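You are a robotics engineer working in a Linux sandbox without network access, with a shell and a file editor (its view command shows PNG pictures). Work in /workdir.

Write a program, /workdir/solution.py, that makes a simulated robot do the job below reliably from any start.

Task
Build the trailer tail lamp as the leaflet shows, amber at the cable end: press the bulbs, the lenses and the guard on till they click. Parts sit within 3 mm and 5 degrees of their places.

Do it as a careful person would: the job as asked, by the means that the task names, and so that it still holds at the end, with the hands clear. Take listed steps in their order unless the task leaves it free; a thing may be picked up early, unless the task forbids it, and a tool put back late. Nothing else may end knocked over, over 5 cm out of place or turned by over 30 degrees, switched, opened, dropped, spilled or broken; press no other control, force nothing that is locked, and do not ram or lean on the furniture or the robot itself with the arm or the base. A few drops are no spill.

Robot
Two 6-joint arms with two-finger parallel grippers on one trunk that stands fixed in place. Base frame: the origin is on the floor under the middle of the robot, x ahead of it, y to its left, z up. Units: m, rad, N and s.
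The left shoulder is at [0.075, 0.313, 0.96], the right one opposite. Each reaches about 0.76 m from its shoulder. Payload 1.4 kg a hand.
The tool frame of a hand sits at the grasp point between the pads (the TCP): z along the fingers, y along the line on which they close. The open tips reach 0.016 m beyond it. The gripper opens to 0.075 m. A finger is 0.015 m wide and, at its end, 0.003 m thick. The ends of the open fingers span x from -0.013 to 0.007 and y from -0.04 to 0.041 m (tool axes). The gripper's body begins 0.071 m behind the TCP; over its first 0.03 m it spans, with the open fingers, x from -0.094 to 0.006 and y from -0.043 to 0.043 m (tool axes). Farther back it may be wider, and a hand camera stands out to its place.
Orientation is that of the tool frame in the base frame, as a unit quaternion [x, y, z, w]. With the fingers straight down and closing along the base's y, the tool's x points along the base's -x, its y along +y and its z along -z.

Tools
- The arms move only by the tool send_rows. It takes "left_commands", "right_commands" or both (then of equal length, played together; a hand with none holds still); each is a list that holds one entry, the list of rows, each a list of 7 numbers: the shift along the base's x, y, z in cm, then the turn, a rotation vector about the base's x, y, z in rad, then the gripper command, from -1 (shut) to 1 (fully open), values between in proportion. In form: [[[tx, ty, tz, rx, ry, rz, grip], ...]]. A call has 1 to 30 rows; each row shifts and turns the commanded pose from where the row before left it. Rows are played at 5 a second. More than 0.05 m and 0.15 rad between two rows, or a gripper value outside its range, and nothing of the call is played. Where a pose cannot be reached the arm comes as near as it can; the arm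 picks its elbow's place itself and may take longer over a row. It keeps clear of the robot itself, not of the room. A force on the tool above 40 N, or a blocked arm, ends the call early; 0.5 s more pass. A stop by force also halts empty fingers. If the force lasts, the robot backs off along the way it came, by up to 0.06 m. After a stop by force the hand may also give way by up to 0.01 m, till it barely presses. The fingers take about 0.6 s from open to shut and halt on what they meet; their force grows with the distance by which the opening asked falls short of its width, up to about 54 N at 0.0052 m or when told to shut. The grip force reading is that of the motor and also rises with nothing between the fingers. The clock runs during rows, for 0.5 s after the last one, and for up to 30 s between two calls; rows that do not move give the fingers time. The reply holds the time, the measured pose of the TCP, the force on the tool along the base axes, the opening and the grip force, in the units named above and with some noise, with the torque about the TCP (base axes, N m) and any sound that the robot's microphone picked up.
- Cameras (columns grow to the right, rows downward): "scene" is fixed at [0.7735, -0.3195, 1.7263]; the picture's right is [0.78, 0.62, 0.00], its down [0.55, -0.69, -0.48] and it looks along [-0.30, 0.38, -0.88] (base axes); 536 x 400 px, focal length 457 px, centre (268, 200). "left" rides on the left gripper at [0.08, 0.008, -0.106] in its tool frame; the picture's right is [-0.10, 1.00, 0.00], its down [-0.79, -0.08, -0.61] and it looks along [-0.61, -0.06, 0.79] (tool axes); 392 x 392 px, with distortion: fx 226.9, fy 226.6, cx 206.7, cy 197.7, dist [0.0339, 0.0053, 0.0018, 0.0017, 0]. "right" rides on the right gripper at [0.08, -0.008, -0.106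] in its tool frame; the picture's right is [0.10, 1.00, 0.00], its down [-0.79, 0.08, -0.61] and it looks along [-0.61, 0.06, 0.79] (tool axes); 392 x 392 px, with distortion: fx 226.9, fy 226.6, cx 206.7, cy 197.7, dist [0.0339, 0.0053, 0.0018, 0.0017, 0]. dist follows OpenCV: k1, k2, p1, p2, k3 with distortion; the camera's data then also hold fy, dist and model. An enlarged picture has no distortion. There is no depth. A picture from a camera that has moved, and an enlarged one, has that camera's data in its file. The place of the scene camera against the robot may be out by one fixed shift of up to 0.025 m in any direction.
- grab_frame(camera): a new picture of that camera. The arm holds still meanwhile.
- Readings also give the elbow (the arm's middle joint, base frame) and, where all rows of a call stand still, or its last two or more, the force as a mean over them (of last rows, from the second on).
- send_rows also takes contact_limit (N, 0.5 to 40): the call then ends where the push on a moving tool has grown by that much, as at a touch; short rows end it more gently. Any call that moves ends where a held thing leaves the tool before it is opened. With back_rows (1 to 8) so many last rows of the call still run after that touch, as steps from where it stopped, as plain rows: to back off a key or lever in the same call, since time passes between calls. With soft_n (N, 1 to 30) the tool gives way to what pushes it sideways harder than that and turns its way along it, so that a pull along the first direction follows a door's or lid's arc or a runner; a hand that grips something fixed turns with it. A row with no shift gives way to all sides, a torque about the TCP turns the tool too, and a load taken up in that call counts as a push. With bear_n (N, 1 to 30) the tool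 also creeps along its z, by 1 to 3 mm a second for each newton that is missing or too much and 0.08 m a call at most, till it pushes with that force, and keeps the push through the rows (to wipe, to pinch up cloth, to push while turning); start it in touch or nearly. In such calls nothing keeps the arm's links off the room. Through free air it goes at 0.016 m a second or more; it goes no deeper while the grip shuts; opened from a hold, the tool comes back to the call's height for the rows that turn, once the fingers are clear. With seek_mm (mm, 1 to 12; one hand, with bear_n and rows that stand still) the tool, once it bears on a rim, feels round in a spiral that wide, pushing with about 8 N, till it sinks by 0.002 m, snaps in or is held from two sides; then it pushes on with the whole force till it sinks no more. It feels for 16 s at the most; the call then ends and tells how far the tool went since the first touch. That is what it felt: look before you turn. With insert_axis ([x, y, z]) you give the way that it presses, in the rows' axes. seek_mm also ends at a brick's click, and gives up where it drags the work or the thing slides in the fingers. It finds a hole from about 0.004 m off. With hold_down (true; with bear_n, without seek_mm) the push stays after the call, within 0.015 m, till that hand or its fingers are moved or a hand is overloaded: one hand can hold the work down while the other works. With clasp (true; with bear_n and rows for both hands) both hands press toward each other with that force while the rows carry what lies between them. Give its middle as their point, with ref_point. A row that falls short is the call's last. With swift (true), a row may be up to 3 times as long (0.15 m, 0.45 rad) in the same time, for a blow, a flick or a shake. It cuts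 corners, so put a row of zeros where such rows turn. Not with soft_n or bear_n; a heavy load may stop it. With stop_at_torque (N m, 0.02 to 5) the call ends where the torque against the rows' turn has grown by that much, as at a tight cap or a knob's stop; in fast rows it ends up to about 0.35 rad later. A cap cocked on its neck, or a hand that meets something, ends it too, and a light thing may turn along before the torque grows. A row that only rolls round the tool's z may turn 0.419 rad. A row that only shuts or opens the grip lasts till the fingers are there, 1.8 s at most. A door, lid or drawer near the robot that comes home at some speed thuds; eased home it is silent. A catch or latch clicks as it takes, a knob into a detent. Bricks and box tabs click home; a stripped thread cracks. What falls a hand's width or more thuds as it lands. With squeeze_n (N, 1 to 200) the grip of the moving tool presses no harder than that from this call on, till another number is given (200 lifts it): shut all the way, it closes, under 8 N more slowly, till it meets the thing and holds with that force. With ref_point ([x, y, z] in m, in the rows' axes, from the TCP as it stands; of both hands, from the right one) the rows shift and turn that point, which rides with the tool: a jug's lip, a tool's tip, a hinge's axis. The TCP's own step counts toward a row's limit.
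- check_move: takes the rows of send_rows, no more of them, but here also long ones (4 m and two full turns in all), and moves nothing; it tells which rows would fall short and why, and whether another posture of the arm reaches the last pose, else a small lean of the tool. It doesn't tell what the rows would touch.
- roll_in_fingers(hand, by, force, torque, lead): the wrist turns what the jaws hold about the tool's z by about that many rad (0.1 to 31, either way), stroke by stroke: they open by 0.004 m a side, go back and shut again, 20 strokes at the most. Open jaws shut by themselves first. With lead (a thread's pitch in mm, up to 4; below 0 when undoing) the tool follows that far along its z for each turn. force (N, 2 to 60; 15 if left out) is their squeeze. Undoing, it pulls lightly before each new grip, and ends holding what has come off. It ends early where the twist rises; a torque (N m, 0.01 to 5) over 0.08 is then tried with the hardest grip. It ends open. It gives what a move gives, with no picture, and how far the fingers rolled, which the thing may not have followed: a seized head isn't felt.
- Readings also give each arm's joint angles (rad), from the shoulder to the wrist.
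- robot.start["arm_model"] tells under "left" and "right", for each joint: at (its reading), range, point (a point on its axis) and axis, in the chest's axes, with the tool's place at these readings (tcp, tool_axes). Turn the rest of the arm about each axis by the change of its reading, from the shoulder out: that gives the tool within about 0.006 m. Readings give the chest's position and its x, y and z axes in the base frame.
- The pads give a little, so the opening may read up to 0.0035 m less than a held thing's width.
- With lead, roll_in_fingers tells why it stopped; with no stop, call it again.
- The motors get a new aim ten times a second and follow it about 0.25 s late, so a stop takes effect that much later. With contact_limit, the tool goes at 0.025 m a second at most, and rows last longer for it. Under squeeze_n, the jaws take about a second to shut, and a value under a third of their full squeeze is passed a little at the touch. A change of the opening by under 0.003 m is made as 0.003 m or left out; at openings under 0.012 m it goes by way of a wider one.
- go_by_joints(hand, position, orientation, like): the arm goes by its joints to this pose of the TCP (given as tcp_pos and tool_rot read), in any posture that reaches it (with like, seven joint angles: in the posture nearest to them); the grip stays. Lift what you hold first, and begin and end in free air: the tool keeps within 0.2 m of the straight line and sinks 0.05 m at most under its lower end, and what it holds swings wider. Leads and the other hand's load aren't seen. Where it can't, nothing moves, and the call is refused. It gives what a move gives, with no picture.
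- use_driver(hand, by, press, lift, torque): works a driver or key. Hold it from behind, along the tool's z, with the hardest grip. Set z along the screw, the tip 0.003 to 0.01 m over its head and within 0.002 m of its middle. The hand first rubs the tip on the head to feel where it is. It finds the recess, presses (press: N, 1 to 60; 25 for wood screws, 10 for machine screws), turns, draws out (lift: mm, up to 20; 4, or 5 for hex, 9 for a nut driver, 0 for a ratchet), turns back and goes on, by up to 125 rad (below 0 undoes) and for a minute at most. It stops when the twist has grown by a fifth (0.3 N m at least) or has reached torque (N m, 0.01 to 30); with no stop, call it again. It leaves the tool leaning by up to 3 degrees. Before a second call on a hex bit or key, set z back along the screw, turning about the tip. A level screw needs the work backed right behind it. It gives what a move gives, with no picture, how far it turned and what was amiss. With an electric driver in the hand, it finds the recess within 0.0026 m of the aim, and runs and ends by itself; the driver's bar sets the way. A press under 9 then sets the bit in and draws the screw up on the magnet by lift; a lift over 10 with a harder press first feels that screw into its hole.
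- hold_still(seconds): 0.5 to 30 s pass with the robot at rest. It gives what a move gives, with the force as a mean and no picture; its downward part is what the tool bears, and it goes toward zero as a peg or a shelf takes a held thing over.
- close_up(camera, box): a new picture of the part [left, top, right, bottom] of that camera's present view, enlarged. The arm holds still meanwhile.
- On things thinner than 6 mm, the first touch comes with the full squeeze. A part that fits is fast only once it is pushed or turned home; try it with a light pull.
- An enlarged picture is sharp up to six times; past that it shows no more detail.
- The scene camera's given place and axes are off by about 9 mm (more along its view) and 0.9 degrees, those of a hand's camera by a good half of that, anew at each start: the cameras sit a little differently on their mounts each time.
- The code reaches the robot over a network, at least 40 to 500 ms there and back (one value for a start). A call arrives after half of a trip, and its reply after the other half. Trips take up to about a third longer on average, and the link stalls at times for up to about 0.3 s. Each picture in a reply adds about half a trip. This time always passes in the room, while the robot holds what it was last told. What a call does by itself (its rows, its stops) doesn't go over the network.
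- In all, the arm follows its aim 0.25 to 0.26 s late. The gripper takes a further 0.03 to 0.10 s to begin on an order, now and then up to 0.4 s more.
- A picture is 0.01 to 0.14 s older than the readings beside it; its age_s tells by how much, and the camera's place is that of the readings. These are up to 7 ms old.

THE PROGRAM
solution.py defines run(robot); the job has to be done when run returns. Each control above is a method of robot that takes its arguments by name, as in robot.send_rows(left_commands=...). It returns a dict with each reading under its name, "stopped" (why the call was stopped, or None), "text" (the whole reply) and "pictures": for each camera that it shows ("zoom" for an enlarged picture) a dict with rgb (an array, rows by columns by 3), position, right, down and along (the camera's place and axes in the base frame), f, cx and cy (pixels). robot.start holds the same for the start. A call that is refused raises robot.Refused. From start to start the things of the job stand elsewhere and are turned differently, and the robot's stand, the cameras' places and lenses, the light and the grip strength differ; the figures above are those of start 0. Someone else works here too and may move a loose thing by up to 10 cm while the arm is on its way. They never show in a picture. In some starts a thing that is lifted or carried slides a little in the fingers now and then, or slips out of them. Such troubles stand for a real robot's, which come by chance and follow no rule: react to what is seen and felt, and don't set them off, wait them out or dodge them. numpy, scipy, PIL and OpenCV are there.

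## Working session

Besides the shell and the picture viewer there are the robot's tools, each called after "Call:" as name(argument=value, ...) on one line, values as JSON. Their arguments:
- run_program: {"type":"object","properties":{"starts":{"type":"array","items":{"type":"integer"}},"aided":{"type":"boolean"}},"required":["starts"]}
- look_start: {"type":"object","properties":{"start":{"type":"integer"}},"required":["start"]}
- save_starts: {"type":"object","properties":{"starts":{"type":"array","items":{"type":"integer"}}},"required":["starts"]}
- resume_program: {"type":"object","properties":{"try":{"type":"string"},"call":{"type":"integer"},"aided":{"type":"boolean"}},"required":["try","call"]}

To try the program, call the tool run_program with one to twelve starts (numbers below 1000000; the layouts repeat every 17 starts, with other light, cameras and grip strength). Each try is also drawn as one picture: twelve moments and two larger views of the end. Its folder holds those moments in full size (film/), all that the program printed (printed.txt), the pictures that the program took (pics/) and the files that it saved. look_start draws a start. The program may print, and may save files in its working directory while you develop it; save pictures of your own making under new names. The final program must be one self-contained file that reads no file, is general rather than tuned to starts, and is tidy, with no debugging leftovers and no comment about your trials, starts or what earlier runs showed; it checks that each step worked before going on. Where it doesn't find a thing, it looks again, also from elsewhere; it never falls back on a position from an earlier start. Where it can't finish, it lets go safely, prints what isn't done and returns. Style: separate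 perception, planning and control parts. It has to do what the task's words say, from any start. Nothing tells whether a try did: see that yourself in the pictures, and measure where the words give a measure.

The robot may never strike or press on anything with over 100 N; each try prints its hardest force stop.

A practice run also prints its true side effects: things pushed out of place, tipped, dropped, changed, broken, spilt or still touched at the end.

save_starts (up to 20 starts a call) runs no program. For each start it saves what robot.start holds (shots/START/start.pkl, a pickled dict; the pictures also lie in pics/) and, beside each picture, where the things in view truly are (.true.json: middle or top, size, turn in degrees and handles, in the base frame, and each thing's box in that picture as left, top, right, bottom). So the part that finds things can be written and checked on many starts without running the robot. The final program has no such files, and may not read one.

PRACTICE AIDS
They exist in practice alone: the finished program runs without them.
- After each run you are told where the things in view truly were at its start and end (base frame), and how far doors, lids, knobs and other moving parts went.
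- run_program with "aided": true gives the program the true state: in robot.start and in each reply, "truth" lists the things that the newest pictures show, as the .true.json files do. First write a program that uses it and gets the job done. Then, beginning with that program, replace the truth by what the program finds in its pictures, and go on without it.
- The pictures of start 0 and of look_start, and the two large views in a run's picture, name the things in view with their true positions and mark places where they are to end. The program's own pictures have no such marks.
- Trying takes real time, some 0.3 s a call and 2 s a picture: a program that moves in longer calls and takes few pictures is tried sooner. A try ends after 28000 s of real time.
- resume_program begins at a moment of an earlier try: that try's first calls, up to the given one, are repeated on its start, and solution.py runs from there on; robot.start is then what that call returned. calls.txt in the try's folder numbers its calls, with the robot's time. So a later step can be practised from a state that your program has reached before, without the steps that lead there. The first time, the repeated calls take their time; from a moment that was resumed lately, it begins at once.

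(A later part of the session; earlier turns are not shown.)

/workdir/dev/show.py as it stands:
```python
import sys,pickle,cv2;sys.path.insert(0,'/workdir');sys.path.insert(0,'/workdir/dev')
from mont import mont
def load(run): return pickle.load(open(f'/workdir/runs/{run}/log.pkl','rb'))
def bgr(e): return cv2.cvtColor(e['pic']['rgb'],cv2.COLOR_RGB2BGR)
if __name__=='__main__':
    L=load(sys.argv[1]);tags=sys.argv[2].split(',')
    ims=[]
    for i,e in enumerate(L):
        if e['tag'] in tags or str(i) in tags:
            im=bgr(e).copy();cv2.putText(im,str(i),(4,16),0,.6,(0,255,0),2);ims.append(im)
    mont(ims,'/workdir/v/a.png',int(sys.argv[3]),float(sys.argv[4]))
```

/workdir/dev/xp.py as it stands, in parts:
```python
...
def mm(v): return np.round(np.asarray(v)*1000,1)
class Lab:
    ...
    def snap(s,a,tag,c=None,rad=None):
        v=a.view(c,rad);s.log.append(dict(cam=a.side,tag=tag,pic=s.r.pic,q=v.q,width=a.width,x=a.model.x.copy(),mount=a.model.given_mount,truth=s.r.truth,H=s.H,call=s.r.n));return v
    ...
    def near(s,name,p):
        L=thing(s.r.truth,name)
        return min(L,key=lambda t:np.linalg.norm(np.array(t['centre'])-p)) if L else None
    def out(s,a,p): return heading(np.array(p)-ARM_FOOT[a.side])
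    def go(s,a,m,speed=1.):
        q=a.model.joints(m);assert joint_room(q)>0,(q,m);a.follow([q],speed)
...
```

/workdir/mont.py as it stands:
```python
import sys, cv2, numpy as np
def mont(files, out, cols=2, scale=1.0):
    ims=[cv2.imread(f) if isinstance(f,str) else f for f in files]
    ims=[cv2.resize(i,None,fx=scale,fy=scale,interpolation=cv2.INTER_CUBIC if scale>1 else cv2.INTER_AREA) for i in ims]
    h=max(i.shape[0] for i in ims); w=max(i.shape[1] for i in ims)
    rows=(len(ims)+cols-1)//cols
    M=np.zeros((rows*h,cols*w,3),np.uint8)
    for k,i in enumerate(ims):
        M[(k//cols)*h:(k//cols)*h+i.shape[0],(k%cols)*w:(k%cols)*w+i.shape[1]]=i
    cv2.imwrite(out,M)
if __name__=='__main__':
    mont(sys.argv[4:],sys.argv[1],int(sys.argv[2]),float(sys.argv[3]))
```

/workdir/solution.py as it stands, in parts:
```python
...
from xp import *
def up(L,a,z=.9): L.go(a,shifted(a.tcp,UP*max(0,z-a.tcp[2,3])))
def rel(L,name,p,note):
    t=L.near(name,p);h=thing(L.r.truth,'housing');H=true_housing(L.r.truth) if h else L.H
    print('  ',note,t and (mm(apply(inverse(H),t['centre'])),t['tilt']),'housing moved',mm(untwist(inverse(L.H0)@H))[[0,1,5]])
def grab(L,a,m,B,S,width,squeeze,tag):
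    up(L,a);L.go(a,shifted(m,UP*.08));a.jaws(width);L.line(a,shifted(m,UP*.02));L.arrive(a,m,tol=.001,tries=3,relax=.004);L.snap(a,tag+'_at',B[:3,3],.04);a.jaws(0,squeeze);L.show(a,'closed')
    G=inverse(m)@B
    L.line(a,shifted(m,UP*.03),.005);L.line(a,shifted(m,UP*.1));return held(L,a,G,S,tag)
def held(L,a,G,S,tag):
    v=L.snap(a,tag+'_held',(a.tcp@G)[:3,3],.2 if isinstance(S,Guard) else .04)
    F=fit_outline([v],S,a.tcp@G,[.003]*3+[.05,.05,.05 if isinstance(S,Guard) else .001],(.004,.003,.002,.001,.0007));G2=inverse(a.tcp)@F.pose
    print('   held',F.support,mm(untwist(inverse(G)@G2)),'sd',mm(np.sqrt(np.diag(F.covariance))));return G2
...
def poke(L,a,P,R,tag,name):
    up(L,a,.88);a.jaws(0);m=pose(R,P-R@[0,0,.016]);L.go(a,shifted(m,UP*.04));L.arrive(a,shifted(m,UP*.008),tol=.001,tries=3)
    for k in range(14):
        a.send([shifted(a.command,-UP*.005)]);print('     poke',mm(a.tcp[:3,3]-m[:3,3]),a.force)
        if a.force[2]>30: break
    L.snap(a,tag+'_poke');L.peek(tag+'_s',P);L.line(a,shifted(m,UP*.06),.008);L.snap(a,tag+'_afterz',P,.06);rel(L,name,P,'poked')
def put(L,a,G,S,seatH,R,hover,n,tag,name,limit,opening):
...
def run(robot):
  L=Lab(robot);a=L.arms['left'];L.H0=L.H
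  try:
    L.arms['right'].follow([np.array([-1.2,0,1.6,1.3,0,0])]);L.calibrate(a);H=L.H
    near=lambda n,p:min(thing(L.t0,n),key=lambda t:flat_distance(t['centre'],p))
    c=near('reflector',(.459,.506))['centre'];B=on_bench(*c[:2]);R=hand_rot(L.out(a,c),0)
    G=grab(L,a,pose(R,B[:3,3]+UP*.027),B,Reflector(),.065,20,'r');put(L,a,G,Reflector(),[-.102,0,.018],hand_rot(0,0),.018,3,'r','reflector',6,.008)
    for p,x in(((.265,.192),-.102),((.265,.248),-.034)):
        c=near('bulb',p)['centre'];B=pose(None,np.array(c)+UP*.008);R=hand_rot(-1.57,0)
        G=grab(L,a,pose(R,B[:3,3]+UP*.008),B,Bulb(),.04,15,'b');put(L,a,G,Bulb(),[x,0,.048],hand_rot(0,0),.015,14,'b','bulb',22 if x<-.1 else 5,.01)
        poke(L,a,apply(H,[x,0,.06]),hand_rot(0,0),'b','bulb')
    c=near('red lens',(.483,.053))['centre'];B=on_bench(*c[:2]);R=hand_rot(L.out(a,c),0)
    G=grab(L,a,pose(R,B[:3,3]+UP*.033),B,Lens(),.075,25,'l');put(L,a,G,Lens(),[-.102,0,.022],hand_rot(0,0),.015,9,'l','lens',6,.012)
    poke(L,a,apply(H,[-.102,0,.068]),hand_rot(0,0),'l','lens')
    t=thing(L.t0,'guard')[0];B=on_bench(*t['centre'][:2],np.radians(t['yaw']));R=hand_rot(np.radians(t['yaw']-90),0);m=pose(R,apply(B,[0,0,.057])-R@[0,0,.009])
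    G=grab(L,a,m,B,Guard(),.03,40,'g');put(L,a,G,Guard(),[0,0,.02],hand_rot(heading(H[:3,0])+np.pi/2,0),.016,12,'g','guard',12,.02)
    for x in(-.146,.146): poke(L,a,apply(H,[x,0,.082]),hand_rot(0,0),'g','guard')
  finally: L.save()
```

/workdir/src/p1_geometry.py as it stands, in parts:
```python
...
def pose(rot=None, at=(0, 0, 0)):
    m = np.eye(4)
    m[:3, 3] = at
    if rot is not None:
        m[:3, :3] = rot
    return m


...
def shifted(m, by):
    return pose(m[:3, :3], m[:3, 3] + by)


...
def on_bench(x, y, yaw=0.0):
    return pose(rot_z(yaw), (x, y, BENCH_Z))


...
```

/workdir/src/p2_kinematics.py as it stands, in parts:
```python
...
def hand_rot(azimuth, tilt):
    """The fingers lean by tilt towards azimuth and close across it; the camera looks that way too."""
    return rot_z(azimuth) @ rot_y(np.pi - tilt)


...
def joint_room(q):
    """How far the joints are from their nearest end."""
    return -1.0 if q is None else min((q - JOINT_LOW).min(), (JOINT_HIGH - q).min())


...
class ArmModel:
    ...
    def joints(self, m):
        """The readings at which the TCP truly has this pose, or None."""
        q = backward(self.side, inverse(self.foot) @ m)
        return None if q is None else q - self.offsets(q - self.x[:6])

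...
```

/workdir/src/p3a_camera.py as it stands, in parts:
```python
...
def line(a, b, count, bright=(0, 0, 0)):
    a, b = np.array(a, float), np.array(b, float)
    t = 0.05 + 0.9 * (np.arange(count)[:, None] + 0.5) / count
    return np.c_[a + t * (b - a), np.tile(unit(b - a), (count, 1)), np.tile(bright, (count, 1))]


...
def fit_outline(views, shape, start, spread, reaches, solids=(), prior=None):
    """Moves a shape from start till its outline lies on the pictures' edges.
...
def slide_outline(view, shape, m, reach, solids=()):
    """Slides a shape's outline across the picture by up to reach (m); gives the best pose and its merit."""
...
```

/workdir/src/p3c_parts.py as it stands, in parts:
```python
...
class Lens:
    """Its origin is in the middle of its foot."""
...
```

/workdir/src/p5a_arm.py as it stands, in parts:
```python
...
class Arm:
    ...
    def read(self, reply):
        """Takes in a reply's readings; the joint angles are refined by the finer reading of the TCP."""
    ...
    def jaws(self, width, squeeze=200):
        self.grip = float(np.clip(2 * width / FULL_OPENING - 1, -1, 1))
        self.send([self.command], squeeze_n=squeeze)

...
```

View /workdir/v/a.png

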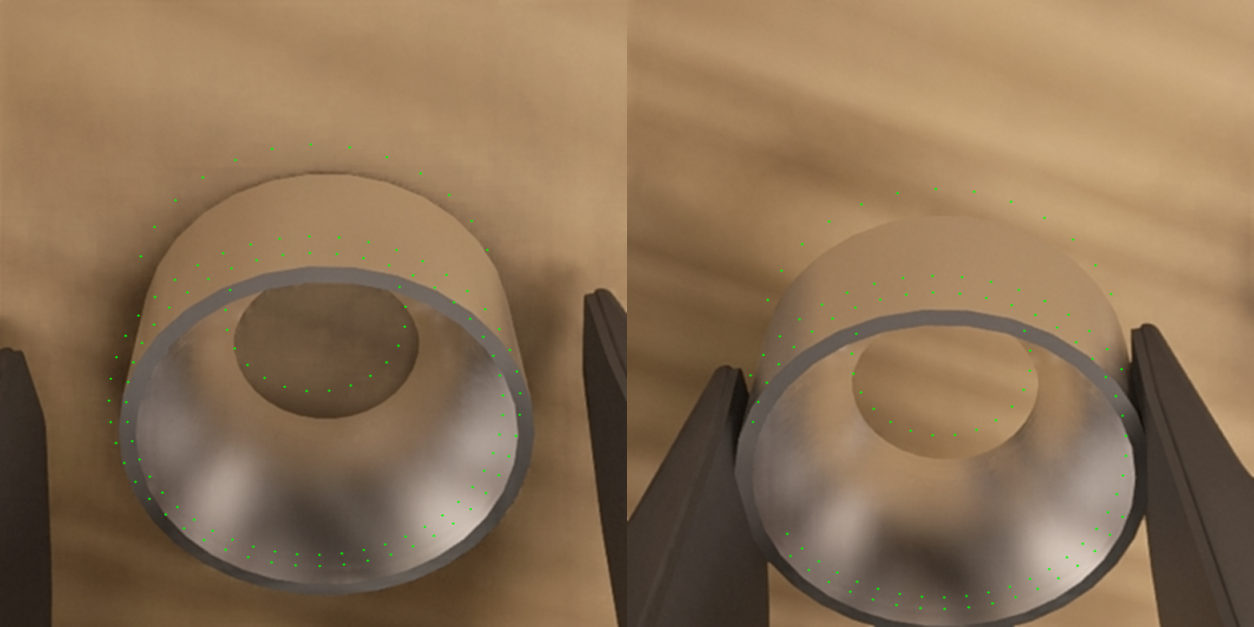

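```bash
cd /workdir; python3 - <<'EOF'
s=open('solution.py').read()
s=s.replace("def up(L,a,z=.9): L.go(a,shifted(a.tcp,UP*max(0,z-a.tcp[2,3])))","""def up(L,a,z=.9):
    while z>a.tcp[2,3] and joint_room(a.model.joints(shifted(a.tcp,UP*(z-a.tcp[2,3]))))<.03: z-=.01
    if z>a.tcp[2,3]: L.go(a,shifted(a.tcp,UP*(z-a.tcp[2,3])))""")
s=s.replace("up(L,a);L.go(a,shifted(m,UP*.08));a.jaws(width);L.line","""up(L,a);L.go(a,shifted(m,UP*.06));a.jaws(width)
    v=L.snap(a,tag+'_pre',B[:3,3],.2 if isinstance(S,Guard) else .05);m0,me=slide_outline(v,S,B,.012);F=fit_outline([v],S,m0,[.005]*3+[.005,.005,.05 if isinstance(S,Guard) else .001],(.003,.002,.001,.0007),prior=B)
    print('   pre',me,F.support,mm(F.pose[:3,3]-B[:3,3]));m=shifted(m,F.pose[:3,3]-B[:3,3]);B=shifted(B,F.pose[:3,3]-B[:3,3])
    L.line""")
s=s.replace("F=fit_outline([v],S,a.tcp@G,[.003]*3","F=fit_outline([v],S,slide_outline(v,S,a.tcp@G,.008)[0],[.003]*3").replace("(.004,.003,.002,.001,.0007));G2","(.003,.002,.001,.0007),prior=a.tcp@G);G2")
s=s.replace("L.line(a,shifted(m,UP*.1));return","L.line(a,shifted(m,UP*.07));return")
open('solution.py','w').write(s)
EOF
```

```text
(no output)
```

Call:
run_program(starts=[8], aided=true)

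```text
start 8: the program crashed; ended at 278 s after 182 calls; force stops 0; side effects: none; picture: runs/012_start8/film.png
truly, at the start (base frame, m): tail lamp housing middle [0.38, 0.24, 0.757], turned -90.0 degrees; reflector middle [0.191, 0.29, 0.751], turned -20.0 degrees; reflector middle [0.459, 0.506, 0.751], turned -19.0 degrees; reflector middle [0.572, 0.391, 0.751], turned 17.0 degrees; reflector middle [0.446, 0.595, 0.751], turned 39.0 degrees; amber bulb middle [0.265, 0.192, 0.765], turned -90.0 degrees; amber lens middle [0.437, -0.143, 0.763], turned -120.0 degrees; clear bulb middle [0.304, 0.311, 0.75], turned -66.0 degrees; red lens middle [0.633, -0.183, 0.763], turned -4.0 degrees; clear bulb middle [0.314, 0.115, 0.75], turned -8.0 degrees; red lens middle [0.483, 0.053, 0.763], turned -71.0 degrees; clear bulb middle [0.265, 0.248, 0.765], turned -90.0 degrees; white lens middle [0.602, -0.088, 0.763], turned -26.0 degrees; stone guard middle [0.493, 0.269, 0.771], turned 90.0 degrees
truly, at the end (base frame, m): tail lamp housing middle [0.38, 0.24, 0.757], turned -90.0 degrees; reflector middle [0.191, 0.29, 0.751], turned -20.0 degrees; reflector middle [0.38, 0.323, 0.769], turned -49.0 degrees; reflector middle [0.572, 0.391, 0.751], turned 17.0 degrees; reflector middle [0.446, 0.595, 0.751], turned 39.0 degrees; amber bulb middle [0.38, 0.322, 0.778], turned 17.0 degrees; amber lens middle [0.437, -0.143, 0.763], turned -120.0 degrees; clear bulb middle [0.304, 0.311, 0.75], turned -66.0 degrees; red lens middle [0.633, -0.183, 0.763], turned -4.0 degrees; clear bulb middle [0.314, 0.115, 0.75], turned -8.0 degrees; red lens middle [0.483, 0.053, 0.763], turned -71.0 degrees; clear bulb middle [0.38, 0.254,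 0.778], turned 2.0 degrees; white lens middle [0.602, -0.088, 0.763], turned -26.0 degrees; stone guard middle [0.493, 0.269, 0.771], turned 90.0 degrees; leaflet middle [0.757, 0.3, 0.873], turned -89.0 degrees
1   0.5  -3.7 -23.7   0. ] sd [0.1 0.3 0.4 6.1 5.  1. ]
   housing 0.7605633802816901 [ 0.2  0.6 -0.  -1.1 -2.5  0.1]
   held 0.963855421686747 [-0.1  0.2  0.1 -1.4 -5.3  0. ] sd [0.1 0.3 0.4 6.3 4.9 1. ]
   arrive [ 0.4 -4.3  0.7] [0.9 0.8 0.2] [-0.5  1.  -0.1] [0.1 0.9 0.3] [1.3 0.8 0.7] [-0.1  0.9 -0.3]
   hover (array([-35.,   1.,  53.]), 1) housing moved [0. 0. 0.]
     down [-0.8  1.  11.6] [-0.2  0.4  2.4] 23.2
     down [-0.3  1.   8.8] [ 0.  -0.1  2. ] 23.2
     down [-0.2  1.   7. ] [1.1 0.8 2.4] 23.2
     down [-0.4  1.   2.9] [1.9 0.1 1.8] 23.2
     down [-0.5  0.9  0.9] [0.4 0.3 3. ] 23.2
     down [-0.5  0.9  0.8] [-0.7  0.4  4.6] 23.2
     down [-0.5  0.9  0.8] [-0.4  0.1  6.8] 23.2
   down (array([-34.,   0.,  39.]), 1) housing moved [0. 0. 0.]
   after (array([-34.,   0.,  39.]), 0) housing moved [0. 0. 0.]
   arrive [-0.2  0.   0.2]
     poke [-0.7  0.1  2.7] [0.2 0.9 2. ]
     poke [-0.7  0.1 -1.7] [1.4 0.5 2.5]
     poke [-0.5  0.1 -1.9] [0.2 0.5 5.5]
     poke [-0.4  0.1 -2. ] [0.3 0.5 8.1]
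     poke [-0.3  0.  -2.3] [-0.1  1.9  9.6]
     poke [-0.1 -0.  -2.5] [-0.3 -0.4 13.2]
     poke [-0.1 -0.  -2.6] [-0.1  1.  14.8]
      TEXT 172 ['heard: snap'] ["left joints allow a turn about the tool's z of", 'heard']
     poke [-0.3  0.1 -3.7] [-1.   0.3 17.2]
     poke [-0.3  0.1 -3.9] [-1.2  0.3 20.5]
     poke [-0.1  0.1 -4. ] [-1.4  0.9 23.6]
     poke [-0.2  0.1 -4.2] [-3.   0.6 26.2]
     poke [-0.5  0.1 -4.8] [-3.   1.9 29.2]
     poke [-1.6  0.3 -7.3] [-3.2  0.7 30.6]
   poked (array([-34.,   0.,  38.]), 0) housing moved [0. 0. 0.]
Traceback (most recent call last):
  File "solution.py", line 55, in run
    G=grab(L,a,pose(R,B[:3,3]+UP*.033),B,Lens(),.075,25,'l');put(L,a,G,Lens(),[-.102,0,.022],hand_rot(0,0),.015,9,'l','lens',6,.012)
  File "solution.py", line 10, in grab
    up(L,a);L.go(a,shifted(m,UP*.06));a.jaws(width)
            ~~~~^^^^^^^^^^^^^^^^^^^^^
  File "/workdir/dev/xp.py", line 31, in go
    q=a.model.joints(m);assert joint_room(q)>0,(q,m);a.follow([q],speed)
                               ^^^^^^^^^^^^^^^
AssertionError: (None, array([[-0.8636,  0.5043,  0.    ,  0.483 ],
       [ 0.5043,  0.8636, -0.    ,  0.053 ],
       [-0.    ,  0.    , -1.    ,  0.833 ],
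       [ 0.    ,  0.    ,  0.    ,  1.    ]]))
```

```bash
cd /workdir; cut -c1-220 runs/012_start8/printed.txt | head -90; python3 dev/show.py 012_start8 b_hoverz,b_down,b_afterz,b_s 5 .7
```

```text
   sight 0.85 507 [0.4 1.1 3.6]   sight 0.80 369 [-0.3  1.7  1.1]   sight 0.89 382 [-1.3  3.7  0.7]   sight 0.84 469 [ 1.2 -0.3 -0.9]   sight 0.82 380 [0.7 0.1 0.4]   sight 0.85 428 [ 0.2 -0.  -0.4]   sight 0.84 420 [-0.
 [ -0.1   2.5  19.4 -63.9 -20.7  20.9   6.1   2.9  -0.1 -10.1  -2.1   0.9   1.4 -19.4  -4.5   1.1  -2.1   3.9  -1.1   7.1   5.4]
   pre 0.8164112357525898 0.9172932330827067 [2.1 1.9 2.9]
   arrive [ 3.9 -1.6  9.7] [ 0.1 -0.2 -0.5]
   relaxed [-0.3 -0.3 -0.4]
closed tcp [460.7 507.8 769.4] w 44.9 F [-2.76 -1.69  0.63] g 16.7 stop None
   held 0.9545454545454546 [  0.5  -0.4   0.4   9.5 -17.1   0. ] sd [0.2 0.1 0.3 5.1 4.5 1. ]
   housing 0.7299270072992701 [-0.1  0.1  0.2 -4.  -0.2  0.7]
   held 0.9636363636363636 [-0.1 -0.1  0.1 -1.1  2.5 -0. ] sd [0.2 0.1 0.2 4.3 3.9 1. ]
   arrive [ 0.6  4.  -0.1] [ 0.1  1.8 -1.2] [0.3 0.5 0.4] [ 0.3 -0.2  0.4]
   hover (array([-102.,    0.,   46.]), 1) housing moved [0. 0. 0.]
     down [-0.3 -0.3 15.7] [-1.8  1.   2.3] 44.9
     down [-0.2 -0.2 12.6] [0.2 0.4 2.7] 44.9
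     down [-0.5 -0.3  9. ] [2.7 0.9 1.5] 44.9
   down (array([-102.,    0.,   36.]), 1) housing moved [0. 0. 0.]
   after (array([-102.,    0.,   29.]), 0) housing moved [0. 0. 0.]
   pre 0.887526553446837 0.49514563106796117 [-1.3 -4.4 -9.4]
   arrive [-1.8  0.6  0.6] [-0.4 -0.3 -0.3]
   relaxed [-0.6 -0.1 -0.2]
closed tcp [262.5 188.1 771.5] w 23.2 F [0.88 0.   0.29] g 14.4 stop None
   held 0.6867469879518072 [ -1.    1.1   5.9  40.  -93.3  -0. ] sd [0.1 0.4 0.5 7.8 6.6 1. ]
   housing 0.8197115384615384 [ 0.7  0.4  0.2 -1.7 -0.8 -1.9]
   held 0.7954545454545454 [  0.2   1.4   1.4 -27.3  -6.1   0. ] sd [0.1 0.3 0.4 7.1 5.1 1. ]
   arrive [ 1.5 -2.4 -1.3] [ 0.8 -0.1 -0.9] [0.2 0.5 0.1]
   hover (array([-102.,   -1.,   58.]), 1) housing moved [0. 0. 0.]
     down [-1.1  0.8 12.3] [ 0.7 -0.7  1.8] 23.2
     down [-0.9  0.9  8.9] [-2.  -0.5  2.2] 23.2
     down [-0.6  1.1  6.2] [-0.3 -0.5  1.9] 23.2
     down [0.6 0.9 5. ] [-2.2 -1.   2.7] 23.2
     down [0.7 0.7 2.3] [1.3 0.  2.9] 23.2
     down [0.8 0.7 1.9] [0.3 0.  2.3] 23.2
     down [0.6 0.7 1.4] [-2.7 -1.3  4.9] 23.2
     down [0.6 0.7 1.3] [-1.7 -1.6  7.1] 23.2
     down [0.6 0.7 1.3] [-2.9 -0.6  8.8] 23.2
     down [0.6 0.7 1.2] [-3.1 -1.6 10.1] 23.2
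     down [0.6 0.7 1.1] [-1.8 -0.8 12.3] 23.2
     down [0.7 0.7 0.8] [-3.8 -0.4 13.8] 23.2
     down [0.7 0.8 0.7] [-4.2 -1.5 15.8] 23.2
     down [0.7 0.8 0.6] [-5.6 -0.9 18.4] 23.2
   down (array([-102.,   -1.,   43.]), 2) housing moved [0. 0. 0.]
   after (array([-102.,    0.,   39.]), 0) housing moved [0. 0. 0.]
   arrive [-0.   2.   1.1] [-0.2  1.1 -0.1] [-0.3 -0.1 -0.9]
     poke [-0.4 -0.3  3. ] [-0.2  0.2  2.9]
     poke [-0.  -0.3 -1.7] [-3.9 -0.6  2.6]
     poke [-0.1 -0.3 -1.9] [0.4 0.5 5.5]
     poke [-0.  -0.3 -1.9] [0.9 0.8 8.3]
     poke [ 0.2 -0.3 -2.1] [-0.5  0.3  9.7]
     poke [ 0.3 -0.3 -2.3] [-1.2  1.1 13.2]
     poke [ 0.3 -0.8 -2.6] [ 1.1  1.1 16.6]
      TEXT 112 ['heard: snap'] ["left joints allow a turn about the tool's z of", 'heard']
     poke [-0.  -0.7 -3.7] [ 0.5 -0.1 18.6]
     poke [-0.2 -0.5 -4. ] [-0.2  0.5 21.9]
     poke [-0.2 -0.5 -4.1] [-2.   0.4 23.8]
     poke [-0.  -0.5 -4.1] [-2.9  0.1 27. ]
     poke [-0.3 -0.5 -5. ] [-2.4 -0.2 27.9]
     poke [-1.3 -0.6 -7.1] [-1.8  0.2 31.5]
   poked (array([-102.,    0.,   38.]), 0) housing moved [0. 0. 0.]
   pre 0.7887128754313851 0.7475728155339806 [-0.6  0.4  0.8]
   arrive [-0.7  1.9 -0.7] [ 0.3 -0.3  0.2]
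   relaxed [-0.7  0.2  0.3]
closed tcp [263.7 248.6 782.1] w 23.2 F [ 2.14 -0.25 -0.9 ] g 15.2 stop None
   held 0.9759036144578314 [ -0.5  -0.1   0.5  -3.7 -23.7   0. ] sd [0.1 0.3 0.4 6.1 5.  1. ]
   housing 0.7605633802816901 [ 0.2  0.6 -0.  -1.1 -2.5  0.1]
   held 0.963855421686747 [-0.1  0.2  0.1 -1.4 -5.3  0. ] sd [0.1 0.3 0.4 6.3 4.9 1. ]
   arrive [ 0.4 -4.3  0.7] [0.9 0.8 0.2] [-0.5  1.  -0.1] [0.1 0.9 0.3] [1.3 0.8 0.7] [-0.1  0.9 -0.3]
   hover (array([-35.,   1.,  53.]), 1) housing moved [0. 0. 0.]
     down [-0.8  1.  11.6] [-0.2  0.4  2.4] 23.2
     down [-0.3  1.   8.8] [ 0.  -0.1  2. ] 23.2
     down [-0.2  1.   7. ] [1.1 0.8 2.4] 23.2
     down [-0.4  1.   2.9] [1.9 0.1 1.8] 23.2
     down [-0.5  0.9  0.9] [0.4 0.3 3. ] 23.2
     down [-0.5  0.9  0.8] [-0.7  0.4  4.6] 23.2
     down [-0.5  0.9  0.8] [-0.4  0.1  6.8] 23.2
   down (array([-34.,   0.,  39.]), 1) housing moved [0. 0. 0.]
   after (array([-34.,   0.,  39.]), 0) housing moved [0. 0. 0.]
   arrive [-0.2  0.   0.2]
     poke [-0.7  0.1  2.7] [0.2 0.9 2. ]
     poke [-0.7  0.1 -1.7] [1.4 0.5 2.5]
     poke [-0.5  0.1 -1.9] [0.2 0.5 5.5]
     poke [-0.4  0.1 -2. ] [0.3 0.5 8.1]
     poke [-0.3  0.  -2.3] [-0.1  1.9  9.6]
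     poke [-0.1 -0.  -2.5] [-0.3 -0.4 13.2]
     poke [-0.1 -0.  -2.6] [-0.1  1.  14.8]
      TEXT 172 ['heard: snap'] ["left joints allow a turn about the tool's z of", 'heard']
     poke [-0.3  0.1 -3.7] [-1.   0.3 17.2]
     poke [-0.3  0.1 -3.9] [-1.2  0.3 20.5]
     poke [-0.1  0.1 -4. ] [-1.4  0.9 23.6]
     poke [-0.2  0.1 -4.2] [-3.   0.6 26.2]
     poke [-0.5  0.1 -4.8] [-3.   1.9 29.2]
     poke [-1.6  0.3 -7.3] [-3.2  0.7 30.6]
```

View /workdir/v/a.png

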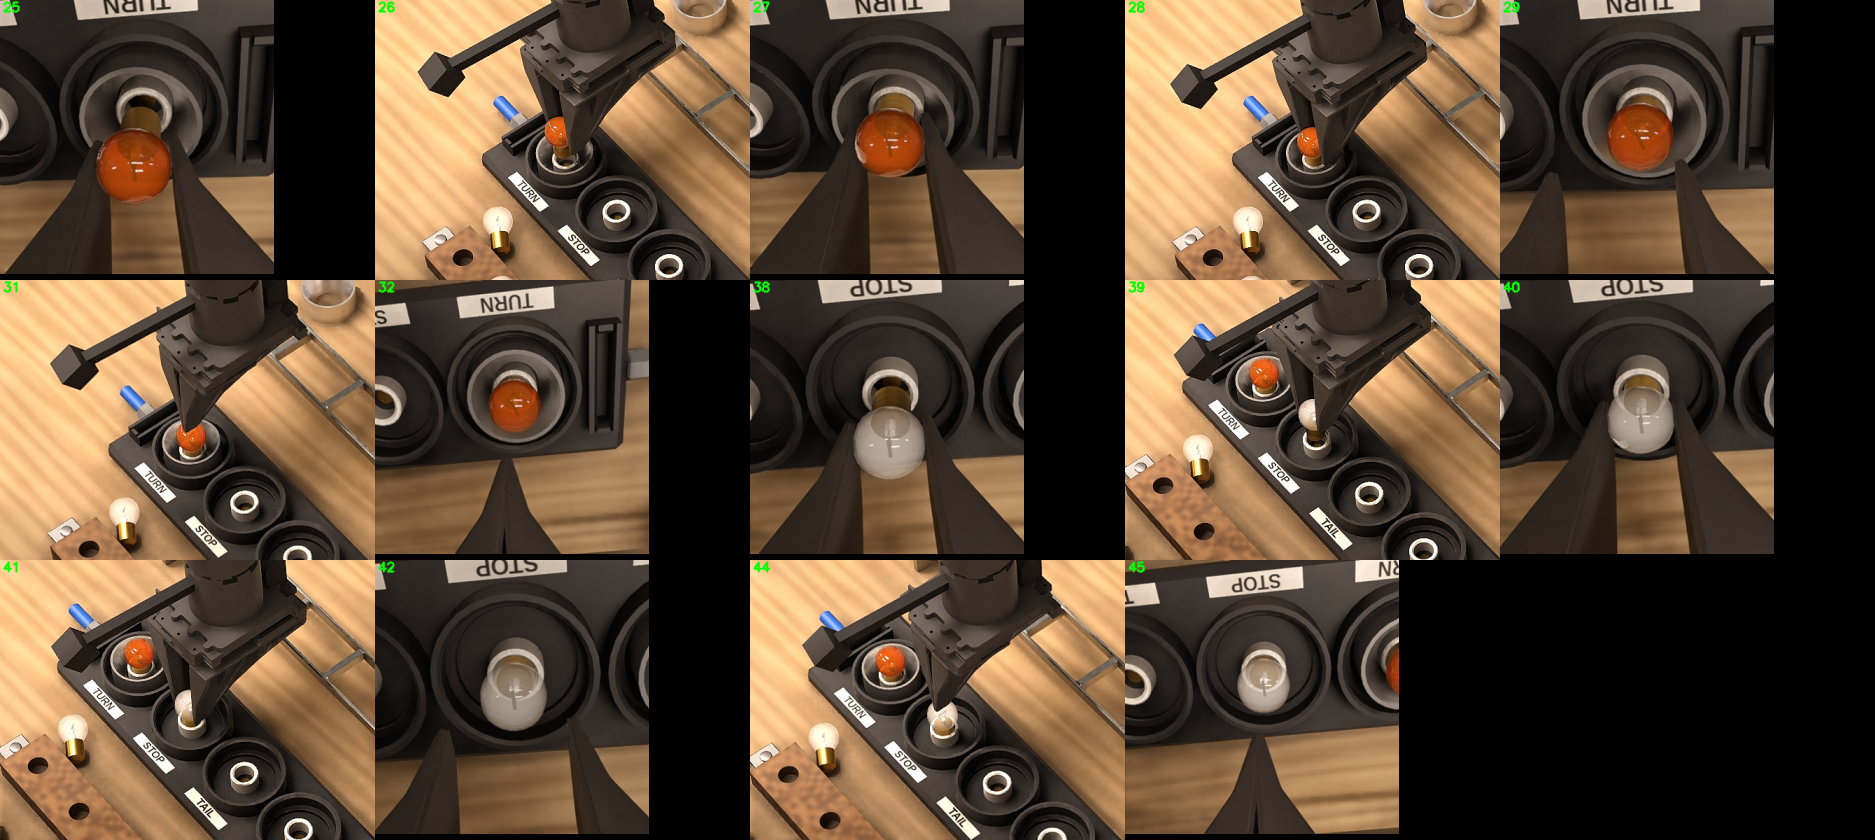

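```bash
cd /workdir; python3 dev/show.py 012_start8 b_poke 2 2; python3 - <<'EOF'
s=open('solution.py').read()
i=s.index("    c=near('reflector'");j=s.index("    c=near('red lens'")
s=s[:i]+s[j:]
s=s.replace("B=on_bench(*c[:2]);R=hand_rot(L.out(a,c),0)\n    G=grab(L,a,pose(R,B[:3,3]+UP*.033),B,Lens(),.075,25,'l');put(L,a,G,Lens(),[-.102,0,.022],hand_rot(0,0)","B=on_bench(*c[:2]);R=hand_rot(L.out(a,c),.35)\n    G=grab(L,a,pose(R,B[:3,3]+UP*.026-R[:,2]*.007),B,Lens(),.075,25,'l');put(L,a,G,Lens(),[-.102,0,.022],hand_rot(0,.35)")
s=s.replace("if a.force[2]>30: break","if a.force[2]>33 or 'heard' in L.r.last: break")
open('solution.py','w').write(s)
EOF
```

```text
(no output)
```

Call:
run_program(starts=[8], aided=true)

```text
start 8: the program ran to its end; ended at 245 s after 167 calls; force stops 0; side effects: none; picture: runs/013_start8/film.png
truly, at the start (base frame, m): tail lamp housing middle [0.38, 0.24, 0.757], turned -90.0 degrees; reflector middle [0.191, 0.29, 0.751], turned -20.0 degrees; reflector middle [0.459, 0.506, 0.751], turned -19.0 degrees; reflector middle [0.572, 0.391, 0.751], turned 17.0 degrees; reflector middle [0.446, 0.595, 0.751], turned 39.0 degrees; amber bulb middle [0.265, 0.192, 0.765], turned -90.0 degrees; amber lens middle [0.437, -0.143, 0.763], turned -120.0 degrees; clear bulb middle [0.304, 0.311, 0.75], turned -66.0 degrees; red lens middle [0.633, -0.183, 0.763], turned -4.0 degrees; clear bulb middle [0.314, 0.115, 0.75], turned -8.0 degrees; red lens middle [0.483, 0.053, 0.763], turned -71.0 degrees; clear bulb middle [0.265, 0.248, 0.765], turned -90.0 degrees; white lens middle [0.602, -0.088, 0.763], turned -26.0 degrees; stone guard middle [0.493, 0.269, 0.771], turned 90.0 degrees
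truly, at the end (base frame, m): tail lamp housing middle [0.38, 0.24, 0.757], turned -90.0 degrees; reflector middle [0.191, 0.29, 0.751], turned -20.0 degrees; amber bulb middle [0.265, 0.192, 0.765], turned -90.0 degrees; amber lens middle [0.437, -0.143, 0.763], turned -120.0 degrees; clear bulb middle [0.304, 0.311, 0.75], turned -66.0 degrees; red lens middle [0.633, -0.183, 0.763], turned -4.0 degrees; clear bulb middle [0.314, 0.115, 0.75], turned -8.0 degrees; red lens middle [0.381, 0.322, 0.785], turned -41.0 degrees; clear bulb middle [0.265, 0.248, 0.765], turned -90.0 degrees; white lens middle [0.602, -0.088, 0.763], turned -26.0 degrees; stone guard middle [0.38, 0.219, 0.79], turned 90.0 degrees; leaflet middle [0.757, 0.3, 0.873], turned -89.0 degrees
 None
   held 0.8260869565217391 [-1.2  0.2 -0.8  8.4  3.7  8.4] sd [0.1 0.3 0.2 4.  2.5 1.8]
   housing 0.6584564860426929 [ 0.5  0.8  0.2  1.7 -2.6  0.9]
   held 0.8757763975155279 [ 0.  -0.4 -0.3 -1.4 -0.3  2.1] sd [0.1 0.3 0.2 4.1 2.3 1.6]
   arrive [ 0.1  0.9 -2.6] [-1.7  0.3 -2.2] [-0.4 -0.1 -1.1]
   hover (array([ 0.,  0., 66.]), 0) housing moved [0. 0. 0.]
     down [ 0.6 -0.4 14.2] [-3.3  0.7  0.1] 5.6
     down [ 0.8 -0.4 11.9] [-1.6  0.7  1.1] 5.6
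     down [ 0.8 -0.5  8.1] [-0.5  1.1  0.2] 5.6
     down [-0.2 -0.3  5.8] [0.3 0.5 0.4] 5.6
     down [-0.4 -0.2  3.4] [-0.3 -0.5  0.5] 5.6
     down [-1.  -0.1  0.7] [-0.1 -0.4  0.6] 5.6
     down [-0.7 -0.1  0.1] [0.4 1.3 1.5] 5.6
     down [-0.7 -0.2 -0.1] [1.1 1.  3.3] 5.6
     down [-0.6 -0.2 -0.2] [ 2.3 -0.4  6.1] 5.6
     down [-0.7 -0.2 -0.5] [ 1.6 -0.4  8.4] 5.6
     down [-0.7 -0.2 -0.5] [ 2.2 -0.1  7.7] 5.6
     down [-0.6 -0.2 -0.6] [ 2.1 -0.3 10.4] 5.6
   down (array([ 0.,  0., 50.]), 0) housing moved [0. 0. 0.]
   after (array([ 0.,  0., 50.]), 0) housing moved [0. 0. 0.]
   arrive [ 0.5 -2.6  3.6] [-0.6 -1.  -0.1] [ 0.5 -0.3  1.2]
     poke [ 0.5 -0.4  3.6] [ 0.3 -0.5  2.2]
     poke [ 0.8 -0.1 -0.8] [ 0.2 -0.6  1.9]
     poke [ 0.7 -0.1 -2.4] [ 0.5 -0.1  5.2]
     poke [ 0.8 -0.1 -3.3] [1.1 0.1 5.7]
     poke [ 0.9 -0.  -3.4] [ 0.  -0.6  8.1]
     poke [ 0.9  0.  -3.6] [ 0.2 -1.5 10.9]
     poke [ 0.9 -0.  -3.8] [ 0.1 -0.8 14.1]
     poke [ 0.9 -0.  -4. ] [ 1.7 -0.3 16.6]
     poke [ 1.   0.  -4.2] [ 2.1 -1.  20.6]
     poke [ 1.   0.  -4.3] [ 1.  -0.2 22.3]
     poke [ 1.   0.2 -4.4] [ 1.1 -0.1 24.9]
     poke [ 0.9  0.3 -4.6] [ 0.  -0.8 27.9]
     poke [-0.1  0.1 -6. ] [ 0.3 -1.1 29.3]
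     poke [-1.8 -0.1 -8.7] [ 0.  -1.1 30.3]
   poked (array([ 0.,  0., 50.]), 0) housing moved [0. 0. 0.]
   arrive [1.8 2.4 1.8] [0.7 0.6 0.1]
     poke [0.8 0.5 3. ] [0.2 0.3 1.1]
     poke [ 0.8  0.5 -1.9] [ 2.7 -0.7  1.8]
     poke [ 0.8  0.5 -2.3] [0.9 1.1 4.4]
     poke [ 0.8  0.3 -3.5] [ 0.9 -0.4  5.3]
     poke [ 0.8  0.2 -4. ] [ 3.3 -0.9 10.1]
     poke [ 0.8  0.1 -4. ] [ 4.1 -1.2 11.9]
     poke [ 0.8  0.1 -4.3] [ 5.1 -3.  13.7]
     poke [ 0.8  0.1 -4.5] [ 6.1 -2.4 15.4]
     poke [ 0.6  0.1 -5.2] [ 5.4 -2.3 17.6]
     poke [ 0.5 -0.3 -5.4] [ 5.  -1.4 19.4]
     poke [ 0.2 -0.9 -5.5] [ 5.5 -0.8 20.7]
     poke [ 0.3 -1.  -5.7] [ 3.2 -0.9 23. ]
     poke [ 0.3 -1.4 -5.7] [ 3.2  0.3 25.1]
     poke [ 0.  -1.3 -6.1] [ 1.9  0.3 26.4]
   poked (array([ 1.,  0., 50.]), 0) housing moved [0. 0. 0.]
```

View /workdir/v/a.png

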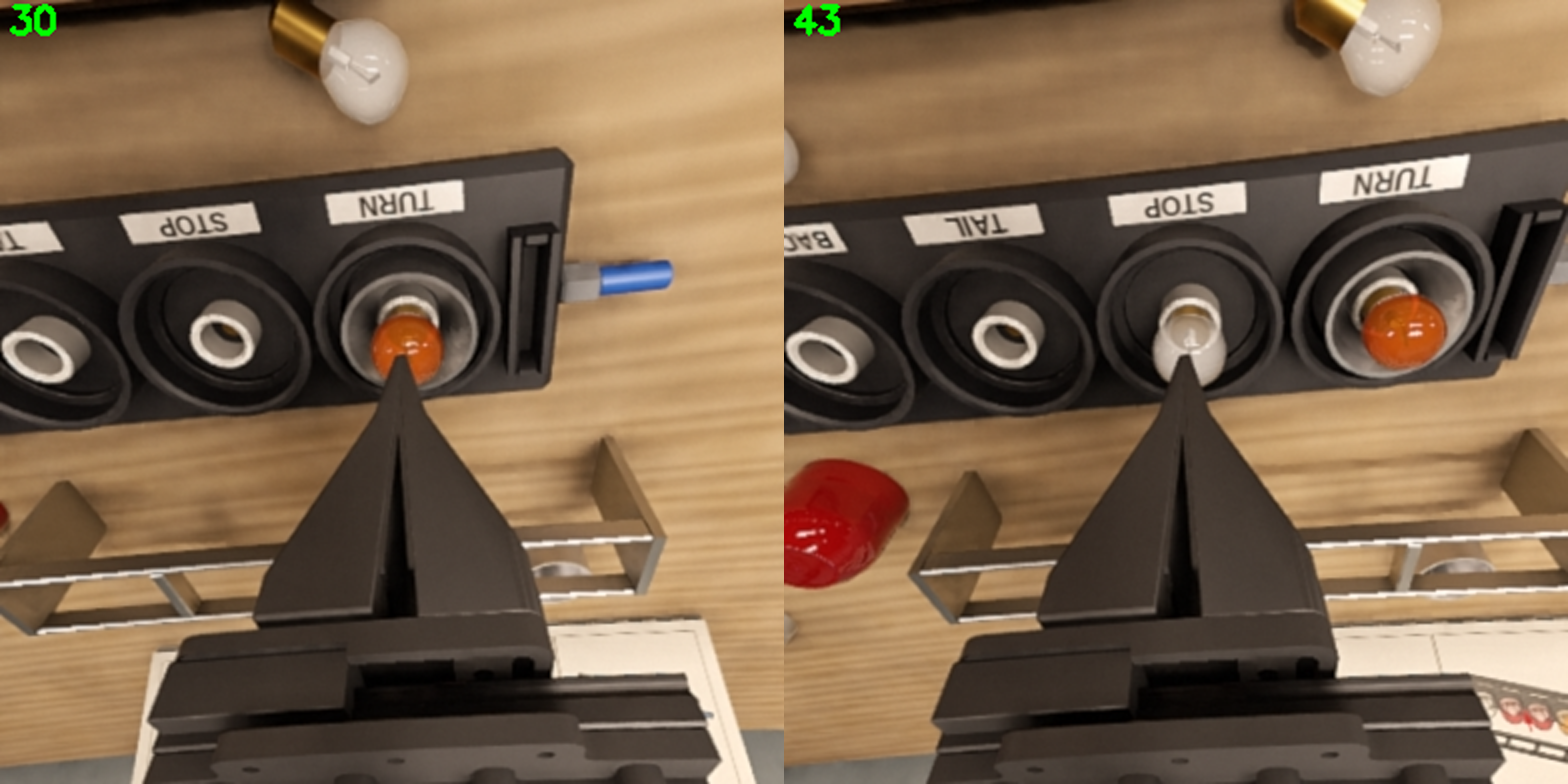

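```bash
cd /workdir; cut -c1-220 runs/013_start8/printed.txt | head -50; python3 dev/show.py 013_start8 l_poke,l_afterz,l_s,g_hoverz,g_down,g_afterz,g_s,g_poke 5 .7
```

```text
   sight 0.85 504 [0.9 1.1 3.5]   sight 0.80 370 [-1.1  1.8  1.3]   sight 0.88 382 [0.2 3.2 1.5]   sight 0.84 467 [ 0.5 -0.5 -1.1]   sight 0.83 380 [-0.3 -0.   0. ]   sight 0.85 422 [ 0.2  0.4 -0.6]   sight 0.84 416 [-1.
 [ -0.    1.1  16.2 -61.  -19.5  23.4   4.    3.8   3.7 -10.6  -2.6  -0.5   1.7 -18.6  -1.8   0.7  -1.8   3.9  -0.2   7.5   5.8]
   pre 0.907478749291107 0.796875 [ 1.4 -0.2  2.2]
   arrive [ 3.2 -0.4  8.7] [ 0.5  0.3 -0.2]
   relaxed [ 0.6  0.4 -0.2]
closed tcp [482.4  54.8 774.1] w 55.2 F [-0.9   0.79  0.9 ] g 20.8 stop None
   held 0.9104477611940298 [  0.   -1.2   1.7 -12.6 -23.1   0. ] sd [0.1 0.1 0.3 4.9 5.2 1. ]
   housing 0.7082228116710876 [ 0.5 -0.5  0.3  4.2  1.3 -1.4]
   held 0.8309859154929577 [-0.5  0.3 -0.1  0.9  7.5 -0. ] sd [0.2 0.1 0.3 4.4 5.  1. ]
   arrive [-0.9 -0.8 -1.6] [-0.3 -0.6 -0.9] [-0.4  0.1 -0.6]
   hover (array([-102.,    0.,   59.]), 1) housing moved [0. 0. 0.]
     down [-0.2  0.1 12.1] [0.3 0.5 2.7] 55.2
     down [-0.4  0.   9.1] [1.5 0.  1.7] 55.2
     down [-0.2  0.   5.8] [-0.2  0.8 -0.3] 55.2
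     down [0.7 0.1 3.3] [0.2 0.7 2. ] 55.2
     down [1.2 0.1 1.7] [-2.6  0.6  5.6] 55.2
     down [1.1 0.2 1.7] [-1.1  0.6  4.8] 55.2
     down [1.1 0.2 1.5] [-1.6  0.9  9.9] 55.2
   down (array([-102.,    1.,   45.]), 0) housing moved [0. 0. 0.]
   after (array([-102.,    1.,   45.]), 0) housing moved [0. 0. 0.]
   arrive [1.  1.7 1.1] [-0.3  0.2 -0.5]
     poke [-0.1  0.1  3. ] [ 1.4 -0.1  1.3]
     poke [ 0.  -0.  -1.5] [0.5 0.  3.4]
     poke [ 0.  -0.  -1.7] [0.2 1.8 4.4]
     poke [ 0.  -0.  -1.8] [0.8 0.7 7.6]
     poke [ 0.1 -0.  -1.9] [-1.4  0.5  9.7]
     poke [ 0.2 -0.1 -1.9] [-1.5  0.2 12.4]
     poke [ 0.2 -0.1 -1.9] [-1.7  1.5 15.5]
     poke [ 0.1 -0.  -2. ] [-1.1  0.5 18.4]
     poke [ 0. -0. -2.] [ 0.  -0.4 22. ]
     poke [ 0.  -0.  -2.2] [-1.6  0.9 24.9]
     poke [ 0.1  0.  -2.7] [-1.1  0.4 27.1]
     poke [-1.  -0.1 -4.6] [-0.5  0.  29.6]
     poke [-1.7 -0.1 -6. ] [-2.2 -0.2 30.7]
     poke [-1.7 -0.  -6.1] [-3.5  0.1 32.6]
   poked (array([-102.,    1.,   45.]), 0) housing moved [0. 0. 0.]
   pre 0.8792952609206812 0.8360655737704918 [1.5 1.1 1.9]
   arrive [0.5 0.  2.5]
   relaxed [0.4 0.1 2.5]
closed tcp [492.9 270.1 809.2] w 5.6 F [-7.91  0.64  0.38] g 33.4 stop None
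   held 0.8260869565217391 [-1.2  0.2 -0.8  8.4  3.7  8.4] sd [0.1 0.3 0.2 4.  2.5 1.8]
   housing 0.6584564860426929 [ 0.5  0.8  0.2  1.7 -2.6  0.9]
   held 0.8757763975155279 [ 0.  -0.4 -0.3 -1.4 -0.3  2.1] sd [0.1 0.3 0.2 4.1 2.3 1.6]
   arrive [ 0.1  0.9 -2.6] [-1.7  0.3 -2.2] [-0.4 -0.1 -1.1]
   hover (array([ 0.,  0., 66.]), 0) housing moved [0. 0. 0.]
     down [ 0.6 -0.4 14.2] [-3.3  0.7  0.1] 5.6
     down [ 0.8 -0.4 11.9] [-1.6  0.7  1.1] 5.6
     down [ 0.8 -0.5  8.1] [-0.5  1.1  0.2] 5.6
     down [-0.2 -0.3  5.8] [0.3 0.5 0.4] 5.6
     down [-0.4 -0.2  3.4] [-0.3 -0.5  0.5] 5.6
```

View /workdir/v/a.png

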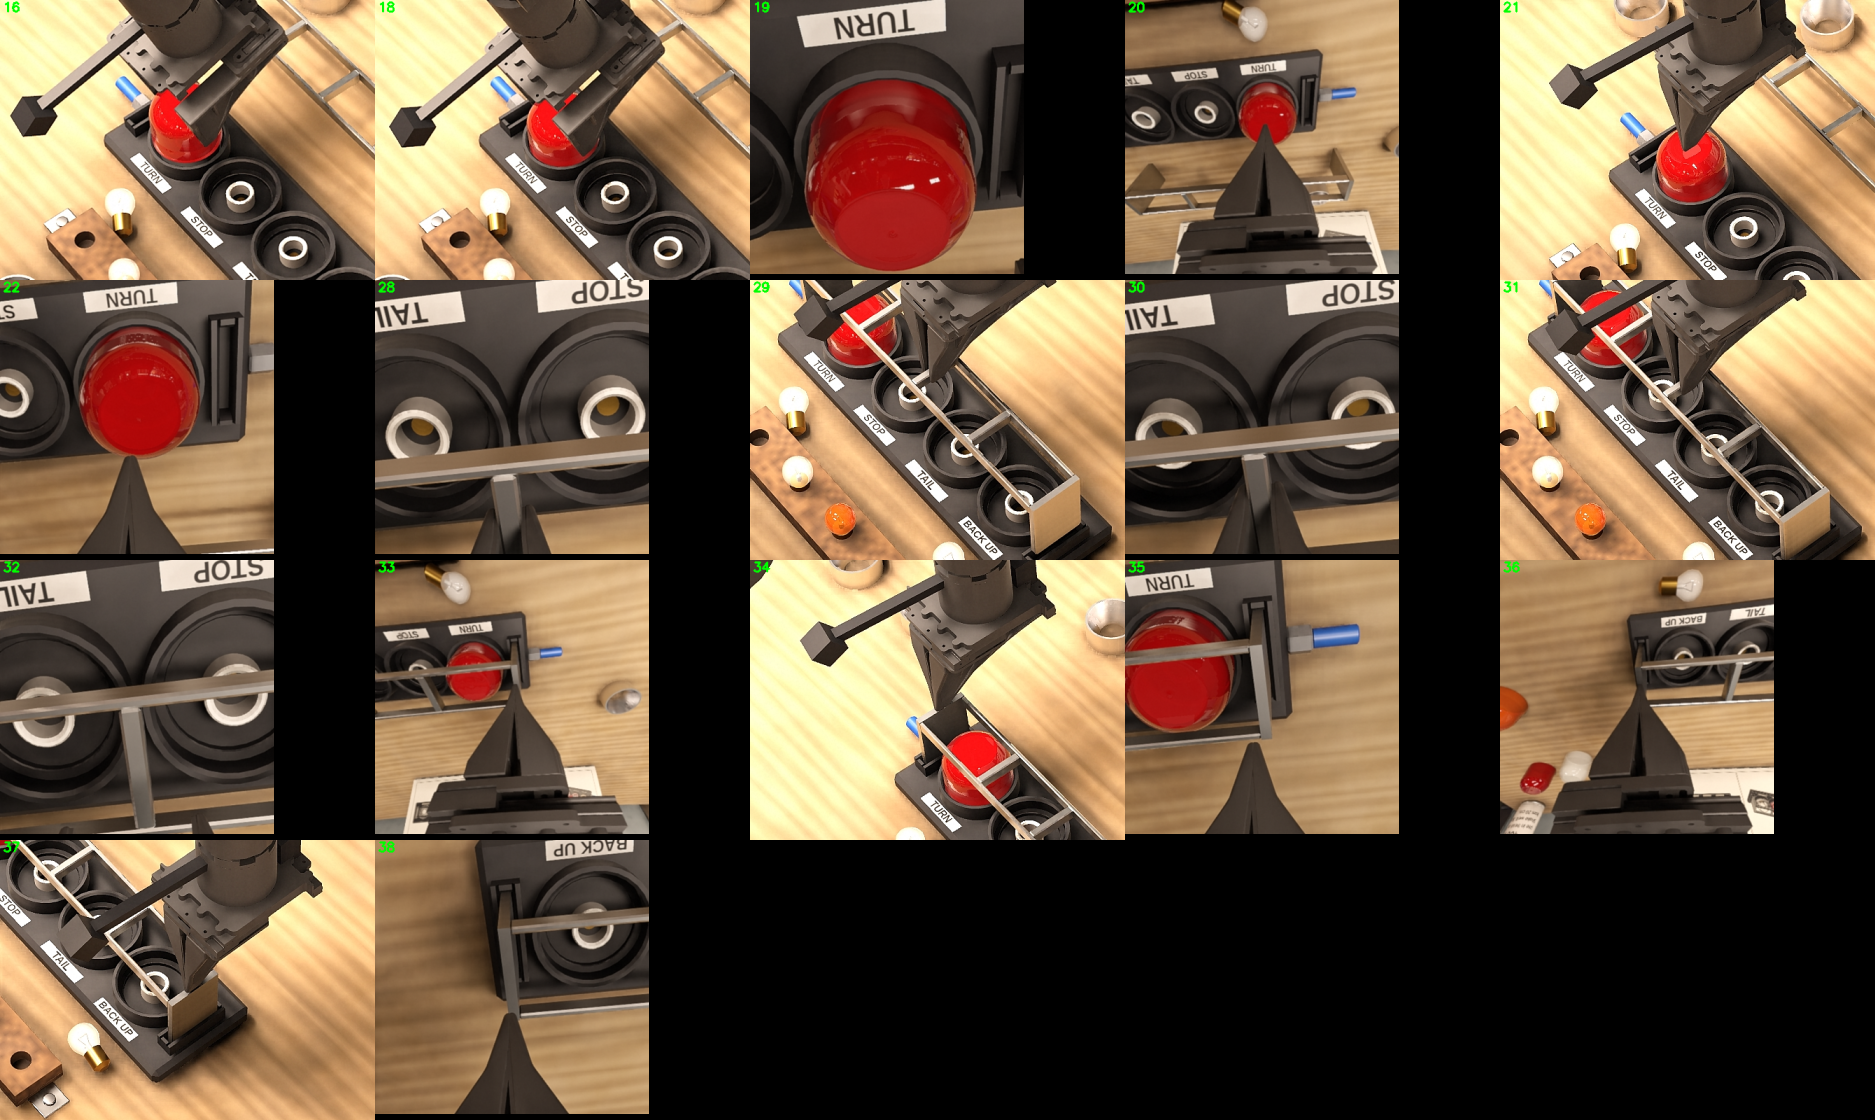

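```bash
cd /workdir; grep -il "snap\|heard" runs/*/calls.txt runs/*/printed.txt; tail -30 runs/013_start8/calls.txt | cut -c1-200; grep -n "snap" runs/012_start8/calls.txt | head; ls /workdir/pics /workdir/start0 /workdir/start0/pics
```

```text
runs/012_start8/printed.txt
138 208.2 s send_rows
139 209.3 s send_rows
140 210.4 s send_rows
141 211.4 s send_rows
142 211.8 s grab_frame
143 212.3 s close_up
144 215.4 s send_rows
145 215.8 s close_up
146 217.0 s send_rows
147 220.6 s send_rows
148 222.9 s send_rows
149 225.1 s send_rows
150 226.2 s send_rows
151 227.2 s send_rows
152 228.3 s send_rows
153 229.4 s send_rows
154 230.4 s send_rows
155 231.5 s send_rows
156 232.5 s send_rows
157 233.7 s send_rows
158 234.7 s send_rows
159 235.8 s send_rows
160 236.8 s send_rows
161 237.9 s send_rows
162 239.0 s send_rows
163 240.1 s send_rows
164 240.5 s grab_frame
165 241.0 s close_up
166 244.1 s send_rows
167 244.5 s close_up
/workdir/pics:

/workdir/start0:
pics

/workdir/start0/pics:
000_left.json
000_left.png
000_right.json
000_right.png
000_scene.json
000_scene.png
```

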